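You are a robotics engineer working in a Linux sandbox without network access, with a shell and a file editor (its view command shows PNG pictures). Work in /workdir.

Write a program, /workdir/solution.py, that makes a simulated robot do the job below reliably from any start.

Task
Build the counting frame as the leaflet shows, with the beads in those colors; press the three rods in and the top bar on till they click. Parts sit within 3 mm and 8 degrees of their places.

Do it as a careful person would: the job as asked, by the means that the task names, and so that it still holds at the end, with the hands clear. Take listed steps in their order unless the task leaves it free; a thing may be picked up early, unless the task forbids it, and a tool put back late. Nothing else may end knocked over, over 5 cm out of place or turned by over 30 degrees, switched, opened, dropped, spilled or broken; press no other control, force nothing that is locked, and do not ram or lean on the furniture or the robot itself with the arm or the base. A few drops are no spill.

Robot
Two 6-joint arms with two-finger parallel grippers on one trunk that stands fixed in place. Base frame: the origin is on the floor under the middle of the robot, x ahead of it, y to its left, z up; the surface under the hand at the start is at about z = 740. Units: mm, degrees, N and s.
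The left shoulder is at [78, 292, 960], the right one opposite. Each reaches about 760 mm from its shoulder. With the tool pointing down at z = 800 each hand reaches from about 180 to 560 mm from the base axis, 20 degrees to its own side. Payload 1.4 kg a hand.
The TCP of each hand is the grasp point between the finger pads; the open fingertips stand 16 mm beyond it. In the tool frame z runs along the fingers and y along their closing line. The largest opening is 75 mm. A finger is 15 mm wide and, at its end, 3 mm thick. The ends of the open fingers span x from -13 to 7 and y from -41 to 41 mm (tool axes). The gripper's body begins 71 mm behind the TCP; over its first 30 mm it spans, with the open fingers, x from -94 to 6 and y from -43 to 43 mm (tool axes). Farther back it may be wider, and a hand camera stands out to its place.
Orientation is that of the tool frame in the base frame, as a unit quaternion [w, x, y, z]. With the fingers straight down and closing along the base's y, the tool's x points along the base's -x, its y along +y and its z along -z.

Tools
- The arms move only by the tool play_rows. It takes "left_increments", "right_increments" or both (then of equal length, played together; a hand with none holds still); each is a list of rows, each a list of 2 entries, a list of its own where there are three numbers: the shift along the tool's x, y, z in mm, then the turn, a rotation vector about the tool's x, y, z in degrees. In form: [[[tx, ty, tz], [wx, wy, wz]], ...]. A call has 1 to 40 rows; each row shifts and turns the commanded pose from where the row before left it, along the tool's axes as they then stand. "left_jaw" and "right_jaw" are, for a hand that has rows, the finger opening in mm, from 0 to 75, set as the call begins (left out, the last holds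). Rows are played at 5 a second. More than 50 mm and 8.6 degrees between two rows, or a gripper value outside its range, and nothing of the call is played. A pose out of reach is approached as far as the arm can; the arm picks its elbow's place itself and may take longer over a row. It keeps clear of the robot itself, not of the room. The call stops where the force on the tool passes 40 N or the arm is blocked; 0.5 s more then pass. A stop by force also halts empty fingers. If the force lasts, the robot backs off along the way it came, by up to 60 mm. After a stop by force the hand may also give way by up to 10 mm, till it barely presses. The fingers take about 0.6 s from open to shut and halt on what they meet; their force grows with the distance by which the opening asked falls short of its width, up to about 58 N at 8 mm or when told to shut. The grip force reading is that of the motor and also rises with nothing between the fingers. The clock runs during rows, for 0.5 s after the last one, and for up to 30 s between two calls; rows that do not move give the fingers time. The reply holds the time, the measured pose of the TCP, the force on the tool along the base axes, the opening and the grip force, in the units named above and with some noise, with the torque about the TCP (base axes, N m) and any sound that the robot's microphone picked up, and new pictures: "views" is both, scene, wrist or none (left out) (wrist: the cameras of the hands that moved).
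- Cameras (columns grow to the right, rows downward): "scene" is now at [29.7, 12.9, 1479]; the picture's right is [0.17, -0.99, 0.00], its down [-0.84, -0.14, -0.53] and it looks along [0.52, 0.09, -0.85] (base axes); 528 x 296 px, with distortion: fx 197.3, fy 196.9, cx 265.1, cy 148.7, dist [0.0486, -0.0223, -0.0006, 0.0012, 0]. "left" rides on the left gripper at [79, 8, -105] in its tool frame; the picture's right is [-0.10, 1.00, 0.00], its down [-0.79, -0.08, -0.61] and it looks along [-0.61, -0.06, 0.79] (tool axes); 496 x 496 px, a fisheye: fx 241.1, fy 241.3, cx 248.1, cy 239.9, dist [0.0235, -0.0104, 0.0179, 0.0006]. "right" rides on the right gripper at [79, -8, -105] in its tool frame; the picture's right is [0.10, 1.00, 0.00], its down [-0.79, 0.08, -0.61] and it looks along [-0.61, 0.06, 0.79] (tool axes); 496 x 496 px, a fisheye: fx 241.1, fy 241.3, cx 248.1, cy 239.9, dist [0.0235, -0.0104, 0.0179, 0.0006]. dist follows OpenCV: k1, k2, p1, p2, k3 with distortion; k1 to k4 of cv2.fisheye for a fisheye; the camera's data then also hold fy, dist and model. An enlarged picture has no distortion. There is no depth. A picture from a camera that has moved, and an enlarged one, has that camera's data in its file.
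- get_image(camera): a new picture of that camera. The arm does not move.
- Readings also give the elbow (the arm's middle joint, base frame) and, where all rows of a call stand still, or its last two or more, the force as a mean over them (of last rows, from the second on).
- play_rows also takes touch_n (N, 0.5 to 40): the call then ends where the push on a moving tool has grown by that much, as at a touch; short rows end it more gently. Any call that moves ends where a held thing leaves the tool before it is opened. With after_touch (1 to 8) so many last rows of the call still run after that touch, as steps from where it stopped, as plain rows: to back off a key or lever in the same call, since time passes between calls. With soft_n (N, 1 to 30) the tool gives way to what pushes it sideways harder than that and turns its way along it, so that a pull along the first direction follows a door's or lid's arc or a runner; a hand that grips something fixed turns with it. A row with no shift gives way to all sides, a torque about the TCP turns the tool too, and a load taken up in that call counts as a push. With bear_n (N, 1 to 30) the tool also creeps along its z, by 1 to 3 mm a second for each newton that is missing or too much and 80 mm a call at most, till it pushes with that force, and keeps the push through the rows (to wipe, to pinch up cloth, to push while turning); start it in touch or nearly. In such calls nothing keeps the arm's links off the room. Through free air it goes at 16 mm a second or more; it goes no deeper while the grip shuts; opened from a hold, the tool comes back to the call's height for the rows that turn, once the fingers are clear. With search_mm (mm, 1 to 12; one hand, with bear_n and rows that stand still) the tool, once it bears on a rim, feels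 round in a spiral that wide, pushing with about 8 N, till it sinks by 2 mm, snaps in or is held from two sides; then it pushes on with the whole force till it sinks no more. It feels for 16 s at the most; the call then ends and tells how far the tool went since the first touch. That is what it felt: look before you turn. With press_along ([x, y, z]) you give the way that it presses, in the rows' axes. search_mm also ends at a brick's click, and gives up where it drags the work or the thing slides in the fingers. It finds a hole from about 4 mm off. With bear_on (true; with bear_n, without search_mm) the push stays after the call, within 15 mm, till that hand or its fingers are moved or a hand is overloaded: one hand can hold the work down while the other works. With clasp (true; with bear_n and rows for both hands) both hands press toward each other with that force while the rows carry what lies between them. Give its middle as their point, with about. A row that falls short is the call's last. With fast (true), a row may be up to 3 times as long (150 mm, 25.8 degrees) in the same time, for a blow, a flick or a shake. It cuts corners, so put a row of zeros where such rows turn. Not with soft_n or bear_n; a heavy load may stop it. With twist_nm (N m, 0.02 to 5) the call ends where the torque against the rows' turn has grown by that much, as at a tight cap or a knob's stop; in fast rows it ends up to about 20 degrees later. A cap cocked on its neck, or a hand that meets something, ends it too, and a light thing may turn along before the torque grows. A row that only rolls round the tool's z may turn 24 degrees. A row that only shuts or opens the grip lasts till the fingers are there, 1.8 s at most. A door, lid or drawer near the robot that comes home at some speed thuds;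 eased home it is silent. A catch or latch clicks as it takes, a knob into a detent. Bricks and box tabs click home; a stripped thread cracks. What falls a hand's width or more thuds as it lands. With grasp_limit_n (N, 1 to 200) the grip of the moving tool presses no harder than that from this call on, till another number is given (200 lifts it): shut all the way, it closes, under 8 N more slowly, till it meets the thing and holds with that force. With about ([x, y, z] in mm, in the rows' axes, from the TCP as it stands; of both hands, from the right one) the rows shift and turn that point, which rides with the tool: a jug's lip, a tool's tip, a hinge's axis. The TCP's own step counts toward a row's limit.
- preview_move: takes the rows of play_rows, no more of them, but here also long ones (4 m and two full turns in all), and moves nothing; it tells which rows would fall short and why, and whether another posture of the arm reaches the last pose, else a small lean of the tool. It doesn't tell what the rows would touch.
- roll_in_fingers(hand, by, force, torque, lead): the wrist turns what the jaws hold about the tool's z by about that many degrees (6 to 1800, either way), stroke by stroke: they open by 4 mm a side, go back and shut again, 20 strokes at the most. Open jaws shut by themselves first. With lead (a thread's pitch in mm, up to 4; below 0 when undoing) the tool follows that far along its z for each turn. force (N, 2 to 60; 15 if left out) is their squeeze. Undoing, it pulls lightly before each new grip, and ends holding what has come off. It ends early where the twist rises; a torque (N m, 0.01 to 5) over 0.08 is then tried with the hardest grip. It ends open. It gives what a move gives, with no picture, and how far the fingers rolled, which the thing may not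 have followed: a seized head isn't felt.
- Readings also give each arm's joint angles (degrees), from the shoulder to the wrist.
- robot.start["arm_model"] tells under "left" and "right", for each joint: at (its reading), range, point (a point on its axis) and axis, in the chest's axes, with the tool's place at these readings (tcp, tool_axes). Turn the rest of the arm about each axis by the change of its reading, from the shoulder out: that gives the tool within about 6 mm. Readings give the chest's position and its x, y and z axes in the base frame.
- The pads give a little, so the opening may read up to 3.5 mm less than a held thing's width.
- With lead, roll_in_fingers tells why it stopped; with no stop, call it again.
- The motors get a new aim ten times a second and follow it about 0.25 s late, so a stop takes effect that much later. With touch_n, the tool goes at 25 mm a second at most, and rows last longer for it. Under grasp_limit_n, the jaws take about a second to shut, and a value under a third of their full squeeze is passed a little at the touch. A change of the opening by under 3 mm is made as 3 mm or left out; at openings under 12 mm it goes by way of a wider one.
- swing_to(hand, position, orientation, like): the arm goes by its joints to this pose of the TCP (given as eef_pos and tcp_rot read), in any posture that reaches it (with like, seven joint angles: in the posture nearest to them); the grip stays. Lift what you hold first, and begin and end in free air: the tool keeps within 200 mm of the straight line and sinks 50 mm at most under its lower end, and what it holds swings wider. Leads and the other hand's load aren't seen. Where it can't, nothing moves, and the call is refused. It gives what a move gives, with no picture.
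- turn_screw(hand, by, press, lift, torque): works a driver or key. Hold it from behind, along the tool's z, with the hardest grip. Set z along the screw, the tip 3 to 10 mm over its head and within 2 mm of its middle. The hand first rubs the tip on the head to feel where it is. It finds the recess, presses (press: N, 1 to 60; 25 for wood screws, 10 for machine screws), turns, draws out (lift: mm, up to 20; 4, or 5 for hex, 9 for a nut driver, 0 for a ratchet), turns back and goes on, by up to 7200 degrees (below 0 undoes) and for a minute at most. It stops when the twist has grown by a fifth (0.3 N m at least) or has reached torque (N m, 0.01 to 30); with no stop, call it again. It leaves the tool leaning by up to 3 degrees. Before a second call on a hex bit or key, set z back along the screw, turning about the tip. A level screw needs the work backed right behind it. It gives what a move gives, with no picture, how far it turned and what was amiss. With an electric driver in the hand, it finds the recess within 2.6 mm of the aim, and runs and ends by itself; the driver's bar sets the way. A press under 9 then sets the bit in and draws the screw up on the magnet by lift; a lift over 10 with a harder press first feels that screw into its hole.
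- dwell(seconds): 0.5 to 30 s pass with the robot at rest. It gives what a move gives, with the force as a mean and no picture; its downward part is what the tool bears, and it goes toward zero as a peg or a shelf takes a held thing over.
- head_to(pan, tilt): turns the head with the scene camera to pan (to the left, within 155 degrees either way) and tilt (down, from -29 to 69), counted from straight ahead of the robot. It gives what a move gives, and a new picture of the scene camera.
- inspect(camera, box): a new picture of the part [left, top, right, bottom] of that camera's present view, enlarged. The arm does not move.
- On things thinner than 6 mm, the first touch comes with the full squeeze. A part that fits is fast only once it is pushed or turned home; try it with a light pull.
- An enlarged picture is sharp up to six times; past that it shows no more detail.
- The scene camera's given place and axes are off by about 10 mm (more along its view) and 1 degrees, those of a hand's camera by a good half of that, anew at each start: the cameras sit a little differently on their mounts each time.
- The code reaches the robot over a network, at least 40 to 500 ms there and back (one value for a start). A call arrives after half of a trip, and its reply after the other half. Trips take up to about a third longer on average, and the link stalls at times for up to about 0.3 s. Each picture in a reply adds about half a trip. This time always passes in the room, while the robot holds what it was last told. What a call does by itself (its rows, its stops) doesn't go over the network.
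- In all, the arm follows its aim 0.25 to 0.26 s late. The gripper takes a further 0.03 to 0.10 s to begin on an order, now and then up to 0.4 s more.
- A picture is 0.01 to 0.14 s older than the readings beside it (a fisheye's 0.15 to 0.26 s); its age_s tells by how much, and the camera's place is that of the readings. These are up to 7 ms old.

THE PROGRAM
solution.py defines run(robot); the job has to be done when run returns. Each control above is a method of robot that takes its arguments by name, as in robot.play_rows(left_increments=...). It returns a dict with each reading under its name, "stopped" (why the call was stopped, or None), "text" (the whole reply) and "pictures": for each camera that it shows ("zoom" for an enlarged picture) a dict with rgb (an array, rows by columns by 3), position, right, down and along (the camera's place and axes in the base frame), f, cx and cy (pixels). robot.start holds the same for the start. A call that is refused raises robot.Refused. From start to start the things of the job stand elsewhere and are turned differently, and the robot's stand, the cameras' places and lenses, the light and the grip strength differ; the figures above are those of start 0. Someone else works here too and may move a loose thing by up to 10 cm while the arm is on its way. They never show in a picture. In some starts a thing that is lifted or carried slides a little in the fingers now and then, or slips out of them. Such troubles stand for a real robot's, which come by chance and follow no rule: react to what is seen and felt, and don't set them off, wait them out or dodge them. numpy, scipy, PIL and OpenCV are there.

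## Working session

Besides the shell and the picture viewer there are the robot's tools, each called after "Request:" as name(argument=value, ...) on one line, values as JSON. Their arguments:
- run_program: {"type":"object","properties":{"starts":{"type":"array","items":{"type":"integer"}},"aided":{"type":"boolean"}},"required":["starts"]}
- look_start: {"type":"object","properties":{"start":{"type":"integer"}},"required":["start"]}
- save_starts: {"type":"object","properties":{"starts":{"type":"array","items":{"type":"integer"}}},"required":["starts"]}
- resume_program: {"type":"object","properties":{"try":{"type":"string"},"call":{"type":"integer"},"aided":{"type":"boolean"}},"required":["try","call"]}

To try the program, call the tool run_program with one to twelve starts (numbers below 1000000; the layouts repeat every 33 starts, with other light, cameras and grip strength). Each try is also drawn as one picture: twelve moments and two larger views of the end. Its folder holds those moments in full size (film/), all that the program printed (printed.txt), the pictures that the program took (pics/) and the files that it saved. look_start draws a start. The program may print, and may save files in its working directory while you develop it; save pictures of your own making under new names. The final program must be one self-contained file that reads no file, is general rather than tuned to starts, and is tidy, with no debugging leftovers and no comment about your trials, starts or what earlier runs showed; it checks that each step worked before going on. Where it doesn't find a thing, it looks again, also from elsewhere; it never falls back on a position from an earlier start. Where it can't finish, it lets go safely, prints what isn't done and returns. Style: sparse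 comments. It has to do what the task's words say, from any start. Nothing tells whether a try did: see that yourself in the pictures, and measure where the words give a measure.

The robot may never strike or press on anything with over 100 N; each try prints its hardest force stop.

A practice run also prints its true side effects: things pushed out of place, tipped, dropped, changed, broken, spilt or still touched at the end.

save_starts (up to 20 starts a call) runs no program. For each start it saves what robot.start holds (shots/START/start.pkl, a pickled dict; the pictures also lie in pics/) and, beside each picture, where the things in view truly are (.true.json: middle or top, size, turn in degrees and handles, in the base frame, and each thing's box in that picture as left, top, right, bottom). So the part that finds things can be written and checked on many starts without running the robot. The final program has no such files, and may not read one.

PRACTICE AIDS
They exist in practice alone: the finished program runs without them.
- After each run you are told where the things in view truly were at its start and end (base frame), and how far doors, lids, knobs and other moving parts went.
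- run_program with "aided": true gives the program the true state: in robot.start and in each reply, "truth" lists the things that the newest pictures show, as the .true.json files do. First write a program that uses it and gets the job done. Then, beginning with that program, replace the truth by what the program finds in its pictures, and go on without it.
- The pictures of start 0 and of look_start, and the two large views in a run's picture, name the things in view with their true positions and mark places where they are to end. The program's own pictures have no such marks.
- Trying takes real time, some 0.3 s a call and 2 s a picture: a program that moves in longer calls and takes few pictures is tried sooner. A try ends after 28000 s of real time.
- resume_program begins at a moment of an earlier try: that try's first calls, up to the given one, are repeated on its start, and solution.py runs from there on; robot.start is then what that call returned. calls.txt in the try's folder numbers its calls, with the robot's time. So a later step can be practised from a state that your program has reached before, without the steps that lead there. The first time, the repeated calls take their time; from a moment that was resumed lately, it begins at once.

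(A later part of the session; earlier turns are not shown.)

```bash
cd /workdir && cat src/c_vision.py src/e_arm.py
```

```text
# ---------------------------------------------------------------- pictures

# hue from, hue to, least and most saturation, least brightness (grey is 1)
COLOURS = {
    "red": (-14, 11, 0.42, 2, 0.15),
    "blue": (210, 255, 0.40, 2, 0.15),
    "green": (98, 150, 0.36, 2, 0.15),
    "yellow": (41, 64, 0.52, 2, 0.30),
    "orange": (11, 29, 0.48, 2, 0.25),
    "brown": (13, 32, 0.42, 2, 0.18),
    "brass": (28, 54, 0.66, 2, 0.20),
    "tan": (27, 62, 0.19, 0.64, 0.42),
    "white": (0, 360, -1, 0.17, 0.85),
}


def ramp(x, width):
    return np.clip(0.5 + x / width, 0, 1)


def likeness(rgb, colour):
    hsv = cv2.cvtColor(rgb, cv2.COLOR_RGB2HSV)
    h, s, v = hsv[..., 0], hsv[..., 1], hsv[..., 2]
    if colour == "black":
        return ramp(0.55 - v, 0.2) * ramp(0.12 - s * v, 0.06)
    h0, h1, s0, s1, v0 = COLOURS[colour]
    hue = 1.0 if h1 - h0 >= 360 else ramp((h1 - h0) / 2 - np.abs(wrap(h - (h0 + h1) / 2)), 5)
    return hue * ramp(s - s0, 0.12) * ramp(s1 - s, 0.1) * ramp(v - v0, 0.15)


def grey_of(rgb):
    rgb = rgb.reshape(-1, 3).astype(np.float32)
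    top = rgb.max(1)
    dull = (top > 70) & (top < 245) & (top - rgb.min(1) < 0.2 * top)
    return np.median(rgb[dull & (rgb[:, 1] < 0.527 * (rgb[:, 0] + rgb[:, 2]))], 0)


class Picture:
    def __init__(self, data, grey):
        self.rgb = cv2.GaussianBlur(data["rgb"].astype(np.float32), (0, 0), 0.7) / grey
        self.size = np.array(self.rgb.shape[1::-1])
        self.f = np.array([data["f"], data.get("fy", data["f"])])
        self.c = np.array([data["cx"], data["cy"]])
        self.lens, self.k = data.get("model"), data.get("dist")
        u, _, vt = np.linalg.svd(np.array([data["right"], data["down"], data["along"]]).T)
        self.read = frame(data["position"], u @ vt)
        self.pose = self.read

    def bend(self, r):
        k, r2 = self.k, r * r
        if self.lens == "fisheye":
            return 1 + r2 * (k[0] + r2 * (k[1] + r2 * (k[2] + r2 * k[3])))
        return 1 + r2 * (k[0] + r2 * k[1]) if self.lens else np.ones_like(r)

    def pixels(self, P):
        """Pixels of points given in the camera's frame."""
        side = norm(P[..., :2], axis=-1) + 1e-9
        if self.lens == "fisheye":
            r = np.arctan2(side, P[..., 2])
        else:
            r = side / np.maximum(P[..., 2], 1e-3)
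        return P[..., :2] * (r * self.bend(np.minimum(r, 1.5)) / side)[..., None] * self.f + self.c

    def rays(self, uv):
        u = (np.asarray(uv, float) - self.c) / self.f
        r = bent = norm(u, axis=-1) + 1e-9
        for _ in range(8):
            r = bent / self.bend(r)
        angle = r if self.lens == "fisheye" else np.arctan(r)
        return np.concatenate([u * (np.sin(angle) / bent)[..., None], np.cos(angle)[..., None]], -1)

    def project(self, P):
        return self.pixels(carry(inv(self.pose), P))

    def on_level(self, uv, z):
        d = self.rays(uv) @ self.pose[:3, :3].T
        return self.pose[:3, 3] + d * (z - self.pose[2, 3]) / np.minimum(d[..., 2:], -1e-3)

    def shows(self, uv, rim=3):
        inside = ((uv >= rim) & (uv < self.size - 1 - rim)).all(-1)
        return inside & (norm(uv - self.c, axis=-1) < 272) if self.lens == "fisheye" else inside

    def sample(self, uv):
        return cv2.remap(self.rgb, uv.astype(np.float32), None, cv2.INTER_LINEAR,
                         borderMode=cv2.BORDER_REPLICATE)


class Edge:
    """The outline of a convex body or, given the way it faces, the rim of a flat patch or hole."""

    def __init__(self, points, colour, solid=0, facing=None, hole=False, heights=None, dense=1.0):
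        self.points, self.colour, self.solid = points, colour, solid
        self.facing, self.hole, self.heights, self.dense = facing, hole, heights, dense
        self.centre = points.mean(0)

    def moved(self, T, solid):
        return Edge(carry(T, self.points), self.colour, self.solid + solid,
                    None if self.facing is None else T[:3, :3] @ self.facing, self.hole,
                    self.heights and tuple(np.add(self.heights, T[2, 3])), self.dense)

    def samples(self, eye, f):
        """Points along the edge, and points a little off the coloured side."""
        if self.facing is not None and unit(eye - self.centre) @ self.facing < 0.15:
            return np.zeros((2, 0, 3))
        along = unit(self.centre - eye)
        across = aligning(UP, along)[:, :2]
        d = self.points - eye
        plane = (d @ across) / np.maximum(d @ along, 1.0)[:, None]
        ring = cv2.convexHull(plane.astype(np.float32) * 1000, returnPoints=False).ravel()
        if len(ring) < 3:
            return np.zeros((2, 0, 3))
        a, b = d[ring], d[np.roll(ring, -1)]
        normals = unit(np.cross(a, b)) * (1 if self.hole else -1)
        normals *= np.sign(np.sum(np.cross(a, b) @ along))
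        ends = np.cumsum(norm(unit(b) - unit(a), axis=1))
        n = int(np.clip(self.dense * ends[-1] * f / 5, 14, 90 * self.dense))
        at = (np.arange(n) + 0.5) / n * ends[-1]
        i = np.searchsorted(ends, at)
        begins = np.r_[0, ends[:-1]]
        s = ((at - begins[i]) / (ends[i] - begins[i]))[:, None]
        ra, rb = norm(a[i], axis=1)[:, None], norm(b[i], axis=1)[:, None]
        s = s * ra / (s * ra + (1 - s) * rb)
        P = eye + a[i] * (1 - s) + b[i] * s
        keep = np.ones(n, bool)
        if self.heights:
            keep = (P[:, 2] > self.heights[0]) & (P[:, 2] < self.heights[1])
        return np.array([P, P + normals[i] * 0.1])[:, keep]


def visible_edges(pic, model, T, screens):
    """Unhidden edge points of a model at T (camera frame), their pixels, normals and colours."""
    eye = inv(T)[:3, 3]
    parts = [e.samples(eye, pic.f[0]) for e in model.edges]
    P, Q = np.concatenate(parts, 1)
    index = np.repeat(np.arange(len(parts)), [p.shape[1] for p in parts])
    C = carry(T, P)
    uv = pic.pixels(C)
    keep = pic.shows(uv) & (C[:, 2] > 15)
    own = np.array([e.solid for e in model.edges])[index]
    for i, solid in enumerate(model.solids):
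        keep &= (own == i) | ~solid.hides(eye, P, 0.4)
    for solid, to_solid, margin in screens:
        if keep.any():
            keep[keep] = ~solid.hides(to_solid[:3, 3], carry(to_solid, C[keep]), margin)
    normal = unit(pic.pixels(carry(T, Q[keep])) - uv[keep])
    return P[keep], uv[keep], normal, np.array([e.colour for e in model.edges])[index[keep]]


def find_edges(pic, uv, normal, colours, reach):
    """How far along each normal its edge lies (px), and how well it shows."""
    pitch = max(0.5, reach.max() / 28)
    half, gap = max(1, round(1.0 / pitch)), max(1, round(2.0 / pitch))
    n = int(np.ceil(reach.max() / pitch)) + gap + 1
    t = np.arange(-n, n + 1) * pitch
    line = uv[:, None] + t[:, None] * normal[:, None]
    side = normal[:, None, ::-1] * [1, -1]
    rgb = (pic.sample(line - side) + pic.sample(line) + pic.sample(line + side)) / 3
    change = np.roll(rgb, half, 1) - np.roll(rgb, -half, 1)
    strength = norm(change, axis=2)
    score = np.zeros_like(strength)
    for colour in set(colours):
        k = colours == colour
        like = likeness(rgb[k], colour)
        inner, outer = np.roll(like, gap, 1), np.roll(like, -gap, 1)
        if colour in ("white", "black"):
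            strength[k] = np.maximum(change[k].sum(2) * (0.6 if colour == "white" else -0.6), 0)
            outer = outer * 0.3
        score[k] = strength[k] / (strength[k] + 0.25) * inner * (1 - 0.8 * outer)
    peak = (strength >= np.roll(strength, 1, 1)) & (strength > np.roll(strength, -1, 1))
    score *= peak & (np.abs(t) <= reach[:, None])
    best = (score * np.exp(-0.7 * (t / reach[:, None]) ** 2)).argmax(1).clip(1, 2 * n - 1)
    rows = np.arange(len(uv))
    a, b, c = (strength[rows, best + i] for i in (-1, 0, 1))
    offset = t[best] + pitch * np.clip(0.5 * (a - c) / np.minimum(a - 2 * b + c, -1e-6), -1, 1)
    return offset, np.clip((score[rows, best] - 0.04) / 0.3, 0, 1)


class Fit:
    """A model's pose in the camera's frame, fitted to the edges in pictures from one place.

    The seventh unknown is how far all edges seem to lie outward, in pixels.
    """

    def __init__(self, pics, model, guess, cover, screens=(), reach=6.0):
        prior = np.pad(np.linalg.inv(cover), (0, 1))
        prior[6, 6] = 1 / 0.25**2
        self.pose, self.share, self.count = guess, 0.0, 0
        T = guess
        for mm in [reach * 0.6**i for i in range(8) if reach * 0.6**i > 1.2] + [1.2, 1.0]:
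            found = list(filter(None, (self.measure(pic, model, T, screens, mm) for pic in pics)))
            if not found:
                return
            J, offset, weight, scale = (np.concatenate(x) for x in zip(*found))
            drift, v = np.r_[step_of(inv(guess) @ T), 0], np.zeros(7)
            for width in (0.7, 0.45, 0.3, 0.2, 0.2):
                soft = np.maximum(scale * width, 0.45)
                w = weight / (1 + ((offset - J @ v) / soft) ** 2) ** 2 / (2 * soft) ** 2
                info = J.T @ (J * w[:, None])
                v = np.linalg.solve(info + prior, J.T @ (w * offset) - prior @ drift)
            T = T @ step(v[:6])
        hit = (weight > 0.15) & (np.abs(offset - J @ v) < np.maximum(0.9, 0.45 * scale))
        self.pose, self.share, self.count = T, hit.mean(), int(hit.sum())
        self.info = info[:6, :6] - np.outer(info[6, :6], info[6, :6]) / (info[6, 6] + prior[6, 6])
        self.pull = (self.info + prior[:6, :6]) @ step_of(inv(guess) @ T)

    @staticmethod
    def measure(pic, model, T, screens, mm):
        P, uv, normal, colours = visible_edges(pic, model, T, screens)
        if len(P) < 6:
            return None
        scale = np.maximum(mm * pic.f[0] / norm(carry(T, P), axis=1), 2.0)
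        offset, weight = find_edges(pic, uv, normal, colours, scale)
        J = [((pic.pixels(carry(T @ step(e * 0.02), P)) - uv) * normal).sum(1) / 0.02
             for e in np.eye(6)]
        return np.transpose(J + [np.ones(len(P))]), offset, weight, scale

    def finding(self, floor):
        """W and r such that W times the step from the guess is r, with unit noise."""
        value, axes = np.linalg.eigh(self.info)
        value, axes = value[value > 1e-3], axes[:, value > 1e-3]
        noise = np.diag(max(1.0, self.count / 60) / value) + axes.T @ np.diag(np.square(floor)) @ axes
        white = np.linalg.inv(np.linalg.cholesky(noise))
        return white @ axes.T, white @ (axes.T @ self.pull / value)


class TopView:
    """Pictures from one place, laid out on a level just over the table."""

    CORNER, CELL, SHAPE, LEVEL = np.array([150.0, -660.0]), 2.0, (350, 620), TABLE + 10

    def __init__(self, pics):
        P = self.place(np.moveaxis(np.indices(self.SHAPE), 0, -1))
        P = np.dstack([P, np.full(self.SHAPE, self.LEVEL)])
        self.pic, self.then, self.rgb = pics[0], pics[0].pose, np.zeros(P.shape, np.float32)
        for pic in pics:
            C = carry(inv(pic.pose), P)
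            uv = pic.pixels(C)
            shown = pic.shows(uv, 1) & (C[..., 2] > 20)
            self.rgb[shown] = pic.sample(uv)[shown]

    def place(self, cells):
        return self.CORNER + np.asarray(cells) * self.CELL

    def peaks(self, score, least, apart, most):
        score = score.copy()
        for _ in range(most):
            i, j = np.unravel_index(score.argmax(), score.shape)
            if score[i, j] < least:
                return
            yield i, j
            cv2.circle(score, (int(j), int(i)), int(apart), -1, -1)

    def at_height(self, xy, z):
        """Where a point of this view lies, by the camera's pose as it is now believed."""
        ray = self.pic.pose[:3, :3] @ carry(inv(self.then), (*xy, self.LEVEL))
        return (self.pic.pose[:3, 3] + ray * (z - self.pic.pose[2, 3]) / ray[2])[:2]

    def discs(self, colour, most=9):
        r = norm(np.indices((31, 31)) - 15, axis=0) * self.CELL
        inner, outer = (r > 7) & (r < 15), (r > 23) & (r < 28)
        kernel = inner / inner.sum() - 1.2 * outer / outer.sum()
        score = cv2.filter2D(likeness(self.rgb, colour), -1, kernel.astype(np.float32))
        return [flat(*self.at_height(self.place(cell), TABLE + 8), TABLE + 8)
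                for cell in self.peaks(score, 0.35, 26 / self.CELL, most)]

    def oblongs(self, colour, length, width, top, most=4):
        """Likely places (x, y and yaw) of a box of this colour and size."""
        like = likeness(self.rgb, colour)
        if colour == "white":
            like *= ramp(self.rgb.min(2) - 1.15, 0.3)
        like = cv2.resize(like, None, fx=0.5, fy=0.5, interpolation=cv2.INTER_AREA)
        u, v = (np.indices((67, 67)) - 33) * 2 * self.CELL
        scores, yaws = [], np.arange(0, 180, 4.0)
        for a in np.radians(yaws):
            out = np.maximum(np.abs(u * np.cos(a) + v * np.sin(a)) - length / 2,
                             np.abs(v * np.cos(a) - u * np.sin(a)) - width / 2)
            inner, outer = ramp(-out, 4), ramp(6 - np.abs(out - 12), 4)
            scores.append(cv2.filter2D(like, -1, (inner / inner.sum() - outer / outer.sum())))
        scores = np.array(scores)
        return [(*self.at_height(self.place((2 * i + 0.5, 2 * j + 0.5)), top), yaws[scores[:, i, j].argmax()])
                for i, j in self.peaks(scores.max(0), 0.25, 20 / self.CELL, most)]


# ---------------------------------------------------------------- arms

DOWN = np.diag([-1.0, 1.0, -1.0])
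UPPER, FORE, KINK = 264.0, np.hypot(245, 60), np.degrees(np.arctan2(60, 245))
LIMITS = np.array([[-148, 173], [-88, 118], [2, 175], [-88, 88], [2, 178], [-118, 118]], float)
FRICTION = np.array([[0.2, 0.2, 0.2, 0.3, 0.28, 0.25], [0, 0.08, 0.08, 0.22, 0.1, 0]])
STIFFNESS = np.radians([80, 80, 80, 10, 10, 10])
WOBBLE = np.array([0.7, 0.7, 0.7, 0.18, 0.18, 0.18])


def chain(hand, q):
    """The tool's pose, and the shoulder, elbow and two wrist points."""
    s = SIDE[hand]
    R = spin(2, -s * q[0])
    points = [np.array([60, 300 * s, 960]) + R[:, 0] * 20]
    for angle, link in ((q[1], (0, 0, UPPER)), (q[2] - 90, (245, 0, 60)), (q[3] - 90, (0, 0, -74))):
        R = R @ spin(1, angle)
        points.append(points[-1] + R @ link)
    R = R @ spin(0, s * (q[4] - 90)) @ spin(2, s * q[5])
    return frame(points[-1] + R @ (-44, 0, -166.3), R @ DOWN), points


def solve(hand, T):
    """Joint angles for a pose, and the reach to spare (below zero where there is none)."""
    s = SIDE[hand]
    w = T[:3, 3] - 166.3 * T[:3, 2] - 44 * T[:3, 0] - (60, 300 * s, 960)
    yaw = np.degrees(np.arctan2(w[1], w[0]))
    M = spin(2, -yaw) @ T[:3, :3] @ DOWN
    pitch = np.arctan2(M[0, 2], M[2, 2])
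    r, z = np.hypot(w[0], w[1]) - 20 + 74 * np.sin(pitch), w[2] + 74 * np.cos(pitch)
    span = np.hypot(r, z)
    d = np.clip(span, 30, UPPER + FORE - 1e-6)
    lift = np.degrees(np.arctan2(r, z) - np.arccos((UPPER**2 + d * d - FORE**2) / (2 * UPPER * d)))
    bend = 180 + KINK - np.degrees(np.arccos((UPPER**2 + FORE**2 - d * d) / (2 * UPPER * FORE)))
    q = np.array([-s * yaw, lift, bend, np.degrees(pitch) - lift - bend + 180,
                  90 - s * np.degrees(np.arcsin(np.clip(M[1, 2], -1, 1))),
                  s * np.degrees(np.arctan2(M[1, 0], M[1, 1]))])
    room = min((q - LIMITS[:, 0]).min(), (LIMITS[:, 1] - q).min())
    return q, min(UPPER + FORE - span, 4 * (room - 3))


def weight_on(hand, q):
    """Rough torques of the arm's own weight on its joints (N m)."""
    T, p = chain(hand, q)
    masses = np.array([1.1, 0.95, 0.4, 0.9])[:, None] * 9.81e-3
    centres = np.array(p[1:] + [carry(T, (-44, 0, -130))])
    out = spin(2, -SIDE[hand] * q[0])
    arms = [((centres[i:] - p[i]) * masses[i:]).sum(0) @ out[:, 0] for i in range(3)]
    return np.r_[0, arms, -SIDE[hand] * masses[3, 0] * ((centres[3] - p[3]) @ out[:, 1]), 0]


def bending(hand, q, force, about):
    """How far past q the joints must aim for a point of the tool to push with this force."""
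    point = carry(chain(hand, q)[0], about)
    levers = [(carry(chain(hand, q + 0.01 * e)[0], about) - point) / np.radians(10) for e in np.eye(6)]
    return np.array(levers) @ force / STIFFNESS


def tool_turn(yaw, tilt):
    """Fingers down and closing level, leaning by tilt toward the heading yaw."""
    return spin(2, yaw) @ spin(1, -tilt) @ DOWN


def pose_read(reply, hand):
    w, x, y, z = reply[hand + "_tcp_rot"]
    return frame(reply[hand + "_eef_pos"], Rotation.from_quat([x, y, z, w]).as_matrix())


class Belief:
    """One Gaussian over the errors of arms and cameras and the places of things."""

    def __init__(self):
        self.x, self.P = np.zeros(0), np.zeros((0, 0))

    def add(self, spread):
        n, k = len(self.x), len(spread)
        self.x, self.P = np.r_[self.x, np.zeros(k)], np.pad(self.P, (0, k))
        index = np.arange(n, n + k)
        self.forget(index, spread)
        return index

    def forget(self, index, spread, keep=0.0):
        self.x[index] *= keep
        self.P[index] *= keep
        self.P[:, index] *= keep
        self.P[index, index] += (1 - keep**2) * np.square(spread)

    def surprise(self, index, J, r):
        S = J @ self.P[np.ix_(index, index)] @ J.T + np.eye(len(r))
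        return r @ np.linalg.solve(S, r)

    def update(self, index, J, r):
        """Takes in that J times the change of x[index] is r, with unit noise."""
        PJ = self.P[:, index] @ J.T
        K = PJ @ np.linalg.inv(J @ PJ[index] + np.eye(len(r)))
        self.x += K @ r
        self.P -= K @ PJ.T
        self.P = (self.P + self.P.T) / 2


class Head:
    name, held = "scene", None

    def __init__(self, start, belief):
        self.belief, self.index = belief, belief.add([7, 7, 14, 0.8, 0.8, 0.8])
        self.grey = grey_of(start["pictures"]["scene"]["rgb"])

    def camera(self, read, x):
        return read @ step(x)


class Arm:
    """One arm. Its poses are true ones: the readings put right by what the camera has shown."""

    def __init__(self, name, robot, belief):
        self.name, self.robot, self.belief = name, robot, belief
        self.index = belief.add([2] * 6 + [0.01, 0.15, 0.2, 0.5, 0.5, 0.01]
                                + [4, 4, 8, 0.5, 0.5, 0.5] + list(WOBBLE))
        belief.x[self.index[6:12]] = (0, 0.08, 0.1, 0.4, 0.3, 0)
        data = robot.start["pictures"][name]
        self.grey = grey_of(data["rgb"])
        self.nominal = inv(pose_read(robot.start, name)) @ Picture(data, self.grey).read
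        self.lag, self.order, self.goal, self.strain = np.zeros(6), 75.0, None, None
        self.held = None
        self.q = solve(name, pose_read(robot.start, name))[0]
        self.take_in(robot.start)

    def take_in(self, reply):
        q = solve(self.name, pose_read(reply, self.name))[0]
        self.belief.forget(self.index[18:], WOBBLE, np.exp(-norm(q - self.q) / 25))
        self.q, self.reply = q, reply
        self.gap = max(reply[self.name + "_gripper_width"], 0.0)

    def tool(self, q, x):
        sag = x[6:12] * weight_on(self.name, q)
        return chain(self.name, q + x[:6] + sag)[0] @ step(x[18:])

    def camera(self, read, x):
        q = solve(self.name, read @ inv(self.nominal))[0]
        return self.tool(q, x) @ self.mount(x)

    def mount(self, x):
        return self.nominal @ step(x[12:18])

    @property
    def pose(self):
        return self.tool(self.q, self.belief.x[self.index])

    def joints(self, T):
        """The readings at which the tool truly is at T, and the reach to spare."""
        x = self.belief.x[self.index]
        q, spare = solve(self.name, T @ inv(step(x[18:])))
        q = q - x[:6] - x[6:12] * weight_on(self.name, q)
        return q, min(spare, 4 * min((q - LIMITS[:, 0]).min() - 2, (LIMITS[:, 1] - q).min() - 2),
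                      spare + 4 * min(q[2] - KINK - 8, 0))

    def rows_through(self, qs, bends=None):
        """Rows through these readings, each led by the lag that friction will cause."""
        if self.strain is None:
            self.goal = self.q
        last = chain(self.name, self.goal + self.lag + (0 if self.strain is None else self.strain))[0]
        rows = []
        for i, q in enumerate(qs):
            band = FRICTION[0] + FRICTION[1] * np.abs(weight_on(self.name, q))
            self.lag = np.clip(self.lag + 4 * (q - self.goal), -band, band)
            self.goal, self.strain = q, None if bends is None else bends[i]
            aim = chain(self.name, q + self.lag + (0 if bends is None else bends[i]))[0]
            size = step_of(inv(last) @ aim)
            n = int(max(norm(size[:3]) / 48, norm(size[3:]) / 8.3)) + 1
            for T in [between(last, aim, (k + 1) / n) for k in range(n)]:
                v = step_of(inv(last) @ T)
                rows.append([v[:3].tolist(), v[3:].tolist()])
                last = T
        return rows

    def press(self, stages, about=(0, 0, 0), **options):
        """Goes through stages of pose, force at a point of the tool, and rows to get there."""
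        q = self.q if self.strain is None else self.goal
        bend, qs, bends = np.zeros(6) if self.strain is None else self.strain, [], []
        for T, force, rows in stages:
            q1 = self.joints(T)[0]
            bend1 = bending(self.name, q1, np.array(force, float), about)
            qs += list(np.linspace(q, q1, rows + 1)[1:])
            bends += list(np.linspace(bend, bend1, rows + 1)[1:])
            q, bend = q1, bend1
        return self.play(self.rows_through(qs, bends), **options)

    def play(self, rows, jaw=None, **options):
        if jaw is not None:
            self.order = options[self.name + "_jaw"] = float(np.clip(jaw, 0, 75))
        for i in range(0, len(rows), 40):
            self.take_in(self.robot.play_rows(**{self.name + "_increments": rows[i:i + 40]}, **options))
            if self.reply["stopped"]:
                self.lag, self.strain = np.zeros(6), None
                break
        return self.reply

    def wait(self, rows=2, **options):
        return self.play([[[0, 0, 0], [0, 0, 0]]] * rows, **options)

    def line(self, T, pace=12.0, **options):
        """Goes straight to T by so many mm a row."""
        start = self.pose
        size = step_of(inv(start) @ T)
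        n = int(max(norm(size[:3]) / pace, norm(size[3:]) / 4)) + 1
        shares = list(np.arange(1, n) / n) + [1 - 0.25 / n, 1]
        qs = [self.joints(between(start, T, s))[0] for s in shares]
        return self.play(self.rows_through(qs), **options)

    def miss(self, T, about=(0, 0, 0)):
        return carry(T, about) - carry(self.pose, about)
```

```bash
cd /workdir && cat src/f_world.py
```

```text
# ---------------------------------------------------------------- what is where

BEADS = {"red": 4, "blue": 4, "green": 4, "yellow": 3}
BOXES = {"foot": ("tan", 200, 90, PLATE), "rack": ("brown", 124, 44, 20),
         "beam": ("white", 190, 28, 12), "bar": ("orange", 190, 32, 15)}
FRESH = (40, 40, 0.4, 0.3, 0.3, 10)
FIXED = (0.01,) * 6
SET_DOWN = (4, 4, 0.4, 0.3, 0.3, 3)
SCENE = block((190, 800), (-580, 460), (TABLE,))


def half_height(kind):
    return HALF_HEIGHT["bead" if kind in BEADS else kind]


def lying(kind, x, y, yaw=0.0):
    return flat(x, y, TABLE + half_height(kind), yaw)


class Thing:
    """A part with its pose in the base frame or in that of the hand or part that holds it."""

    def __init__(self, kind, belief):
        self.kind, self.belief, self.index = kind, belief, belief.add(np.ones(6))
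        self.shape = "bead" if kind in BEADS else kind
        self.base, self.holder, self.model, self.parts = None, None, MODELS.get(kind), []

    def put(self, T, spread=FIXED, holder=None):
        holders = [h for h in (self.holder, holder) if isinstance(h, Thing)]
        self.base, self.holder = T, holder
        self.belief.forget(self.index, spread)
        for h in holders:
            h.parts = [t for t in h.parts if t is not self] + [self] * (h is holder)
            h.model = joined([(h.kind, np.eye(4))] + [(t.kind, t.base) for t in h.parts])

    def loosen(self, spread):
        self.belief.P[self.index, self.index] += np.square(spread)

    @property
    def own(self):
        return self.base @ step(self.belief.x[self.index])

    @property
    def pose(self):
        return self.holder.pose @ self.own if self.holder else self.own


class World:
    def __init__(self, robot):
        self.robot, self.belief = robot, Belief()
        self.head = Head(robot.start, self.belief)
        self.arms = [Arm(name, robot, self.belief) for name in HANDS]
        kinds = list(BOXES) + ["rod"] * 3 + [c for c, n in BEADS.items() for _ in range(n)]
        self.things = [Thing(kind, self.belief) for kind in kinds]
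        self.foot, self.rack = self.things[:2]
        self.fingers = Thing("fingers", self.belief)
        for i, rod in enumerate(t for t in self.things if t.kind == "rod"):
            rod.put(frame(((i - 1) * RACK_PITCH, 0, RACK_FLOOR + ROD / 2)), holder=self.rack)
        self.clutter = np.zeros((0, 4))

    def placed(self, kind=None):
        """What is known to be on the table itself."""
        return [t for t in self.things
                if t.base is not None and not t.holder and kind in (None, t.kind)]

    def balls(self, *without):
        return np.vstack([t.model.balls_at(t.pose) for t in self.placed() if t not in without]
                         + [self.clutter])

    # ------------------------------------------------------------ looking

    def photo(self, eye, box=None):
        if box is None:
            data = self.robot.get_image(camera=eye.name)["pictures"][eye.name]
        else:
            data = self.robot.inspect(camera=eye.name, box=[int(v) for v in box])["pictures"]["zoom"]
        return self.placed_picture(eye, Picture(data, eye.grey))

    def placed_picture(self, eye, pic):
        pic.pose = eye.camera(pic.read, self.belief.x[eye.index])
        return pic

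    def relation(self, eye, pic, thing):
        """A thing's pose in the camera's frame, and how that changes with the unknowns."""
        index, n = np.r_[eye.index, thing.index], len(eye.index)

        def seen(x):
            camera = eye.mount(x[:n]) if thing.holder is eye else eye.camera(pic.read, x[:n])
            return inv(camera) @ thing.base @ step(x[n:])

        x = self.belief.x[index]
        T = seen(x)
        J = [step_of(inv(T) @ seen(x + 0.01 * e)) / 0.01 for e in np.eye(len(x))]
        return T, np.transpose(J), index

    def screens(self, eye, pic, thing, T):
        """The solids that may hide a thing that lies at T in the camera's frame."""
        camera = self.placed_picture(eye, pic).pose
        groups = [(t.model.solids, inv(t.pose) @ camera, 0.8)
                  for t in self.placed() + [eye.held] if t and t is not thing]
        if eye is not self.head and thing is not self.fingers:
            groups.append((hand_solids(eye.gap)[:7], eye.mount(self.belief.x[eye.index]), 0.8))
        aim, near = carry(T, thing.model.centre), []
        wide = np.arcsin(min(1.0, (thing.model.radius + 10) / norm(aim)))
        for solids, to_solid, margin in groups:
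            for solid in solids:
                c = carry(inv(to_solid), solid.centre)
                apart = np.arccos(np.clip(unit(c) @ unit(aim), -1, 1))
                if (apart < wide + np.arcsin(min(1.0, solid.radius / norm(c)))
                        and norm(c) - solid.radius < norm(aim) + thing.model.radius):
                    near.append((solid, to_solid, margin))
        return near

    def sight(self, eye, pics, thing, least=0.5, gate=40.0):
        """Fits a thing where it is believed to be and, if it is there, learns from that."""
        T, J, index = self.relation(eye, pics[0], thing)
        S = J @ self.belief.P[np.ix_(index, index)] @ J.T
        doubt = np.sqrt(np.diag(S))
        lever = 0 if thing.kind in BEADS else np.radians(norm(doubt[3:])) * thing.model.radius / 2
        reach = np.clip(2.5 * np.hypot(doubt[:3].max(), lever), 4, 14)
        cover = 4 * S + np.diag([0.5, 0.5, 0.5, 0.1, 0.1, 0.1])
        fit = Fit(pics, thing.model, T, cover, self.screens(eye, pics[0], thing, T), reach)
        if fit.share < least or fit.count < 12:
            return None
        W, r = fit.finding([0.2 + norm(T[:3, 3]) / 1000] * 3 + [1.0 if thing.kind in BEADS else 0.2] * 3)
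        if self.belief.surprise(index, W @ J, r) > gate:
            return None
        self.belief.update(index, W @ J, r)
        return fit

    def sight_fingers(self, arm, pics):
        self.fingers.model = finger_model(arm.gap)
        self.fingers.put(np.eye(4), (0.3, 0.3, 0.3, 0.1, 0.1, 0.1), arm)
        return self.sight(arm, pics, self.fingers, 0.4)

    def in_view(self, pic, within=330):
        """The things that a picture shows, nearest first."""
        centres = [(carry(inv(pic.pose) @ t.pose, t.model.centre), t) for t in self.placed()]
        return [t for c, t in sorted(centres, key=lambda pair: norm(pair[0]))
                if 0 < c[2] and norm(c) < within and pic.shows(pic.pixels(c), 30)]

    def get_bearings(self, arm, pic):
        """Puts a rough idea of the camera's place right by the pattern of the beads."""
        view, pairs = TopView([self.placed_picture(arm, pic)]), []
        beads = [t for t in self.in_view(pic, 480) if t.kind in BEADS]
        spots = {c: view.discs(c) for c in BEADS}
        index = np.concatenate([arm.index] + [t.index for t in beads])
        for k, bead in enumerate(beads):
            T, J, _ = self.relation(arm, pic, bead)
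            across = aligning(UP, unit(T[:3, 3]))[:, :2].T
            H = np.zeros((2, len(index)))
            H[:, :24], H[:, 24 + 6 * k:30 + 6 * k] = np.split(across @ T[:3, :3] @ J[:3] / 3, [24], 1)
            for spot in spots[bead.kind]:
                ray = unit(carry(inv(pic.pose), spot[:3, 3]))
                pairs.append((k, H, across @ ray * norm(T[:3, 3]) / 3))
        if not pairs:
            return 0
        owner, H, r = (np.array(x) for x in zip(*pairs))
        P, best = self.belief.P[np.ix_(index, index)], (0, [])
        for first in range(len(pairs)):
            x, C, taken, score, i = np.zeros(len(index)), P, [], 0.0, first
            while True:
                S = H @ C @ H.transpose(0, 2, 1) + np.eye(2)
                miss = r - H @ x
                far = np.sum(miss * np.linalg.solve(S, miss[..., None])[..., 0], 1)
                far[np.isin(owner, owner[taken])] = np.inf
                i = far.argmin() if taken else i
                if far[i] > 12:
                    break
                K = C @ H[i].T @ np.linalg.inv(S[i])
                x, C = x + K @ miss[i], C - K @ H[i] @ C
                taken, score = taken + [i], score + 12 - far[i]
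            best = max(best, (score, taken))
        if len(best[1]) >= 3:
            self.belief.update(index, np.vstack(H[best[1]]), np.concatenate(r[best[1]]))
        return len(best[1])

    # ------------------------------------------------------------ finding

    def try_at(self, eye, pics, thing, T):
        guess = inv(self.placed_picture(eye, pics[0]).pose) @ T
        cover = np.diag(np.square([8, 8, 8, 2, 2, 4]))
        return Fit(pics, thing.model, guess, cover, self.screens(eye, pics[0], thing, guess), 9)

    def find(self, eye, pics, things):
        """Looks for these things, which have no known place, anywhere on the table."""
        view = TopView([self.placed_picture(eye, pic) for pic in pics])
        for kind in list(BOXES) + list(BEADS):
            wanted = [t for t in things if t.kind == kind]
            if not wanted:
                continue
            self.placed_picture(eye, pics[0])
            if kind in BOXES:
                places = [lying(kind, x, y, yaw + half)
                          for x, y, yaw in view.oblongs(*BOXES[kind][:3], TABLE + BOXES[kind][3])
                          for half in ((0, 180) if kind in ("foot", "rack") else (0,))]
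            else:
                places = view.discs(kind)
            fits = [(self.try_at(eye, pics, wanted[0], T), T) for T in places]
            fits.sort(key=lambda pair: -pair[0].share * pair[0].count**0.3)
            self.log = getattr(self, "log", []) + [(kind, [(round(f.share, 2), f.count, T[:2, 3].round().tolist()) for f, T in fits])]
            for fit, T in fits:
                taken = any(norm((t.pose - T)[:2, 3]) < 25 for t in self.placed(kind))
                if wanted and fit.share > (0.62 if kind in BEADS else 0.72) and fit.count >= 12 and not taken:
                    wanted[0].put(T, FRESH)
                    if self.sight(eye, pics, wanted[0], 0.45):
                        wanted.pop(0)
                    else:
                        wanted[0].base = None

    def scene_pictures(self):
        whole = self.photo(self.head)
        uv = whole.project(SCENE)
        low, high = np.maximum(uv.min(0), 0), np.minimum(uv.max(0), whole.size)
        size = (high - low) / (3, 2)
        corners = [low + size * (i, j) for i in range(3) for j in range(2)]
        return whole, [self.photo(self.head, np.r_[np.maximum(c - 3, 0), np.minimum(c + size + 3, whole.size)])
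                       for c in corners]

    def map_clutter(self, whole):
        """Fills with balls all that the scene camera can't tell from standing on the table."""
        rgb = self.placed_picture(self.head, whole).rgb
        grid = block(np.arange(150, 900, 8), np.arange(-620, 621, 8), (TABLE,)).reshape(94, -1, 3)

        def at(image, z):
            uv = whole.project(grid + UP * z).astype(np.float32)
            return cv2.remap(image.astype(np.float32), uv, None, cv2.INTER_NEAREST)

        rgb = rgb / np.median(at(rgb, 0)[25:60, 45:110], (0, 1))
        s, v = cv2.cvtColor(rgb, cv2.COLOR_RGB2HSV)[..., 1], rgb[..., 0]
        odd = ((s > 0.36) | (v < 0.4) | (v > 1.2)).astype(np.uint8)
        for thing in self.placed():
            for solid in thing.model.solids:
                outline = cv2.convexHull(whole.project(carry(thing.pose, solid.points)).round().astype(np.int32))
                cv2.fillConvexPoly(odd, outline, 0)
                cv2.polylines(odd, [outline], True, 0, 4)
        bare = at((s < 0.33) & (v > 0.7) & (v < 1.2), 0) > 0
        odd = cv2.morphologyEx(odd, cv2.MORPH_CLOSE, np.ones((5, 5), np.uint8))
        odd = cv2.morphologyEx(odd, cv2.MORPH_OPEN, np.ones((2, 2), np.uint8))
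        filled, balls = np.cumsum(bare, 0) >= 4, []
        for z in np.arange(4, 330, 12):
            filled &= at(odd, z) > 0
            inside = cv2.erode(filled.astype(np.uint8), np.ones((3, 3), np.uint8)) > 0
            balls.append(grid[filled & ~(inside & (at(odd, z + 12) > 0) | (z > 40) & (np.cumsum(filled, 0) > 6))] + UP * z)
        P = np.vstack(balls)
        self.clutter = np.c_[P, np.full(len(P), 6.0)]
```

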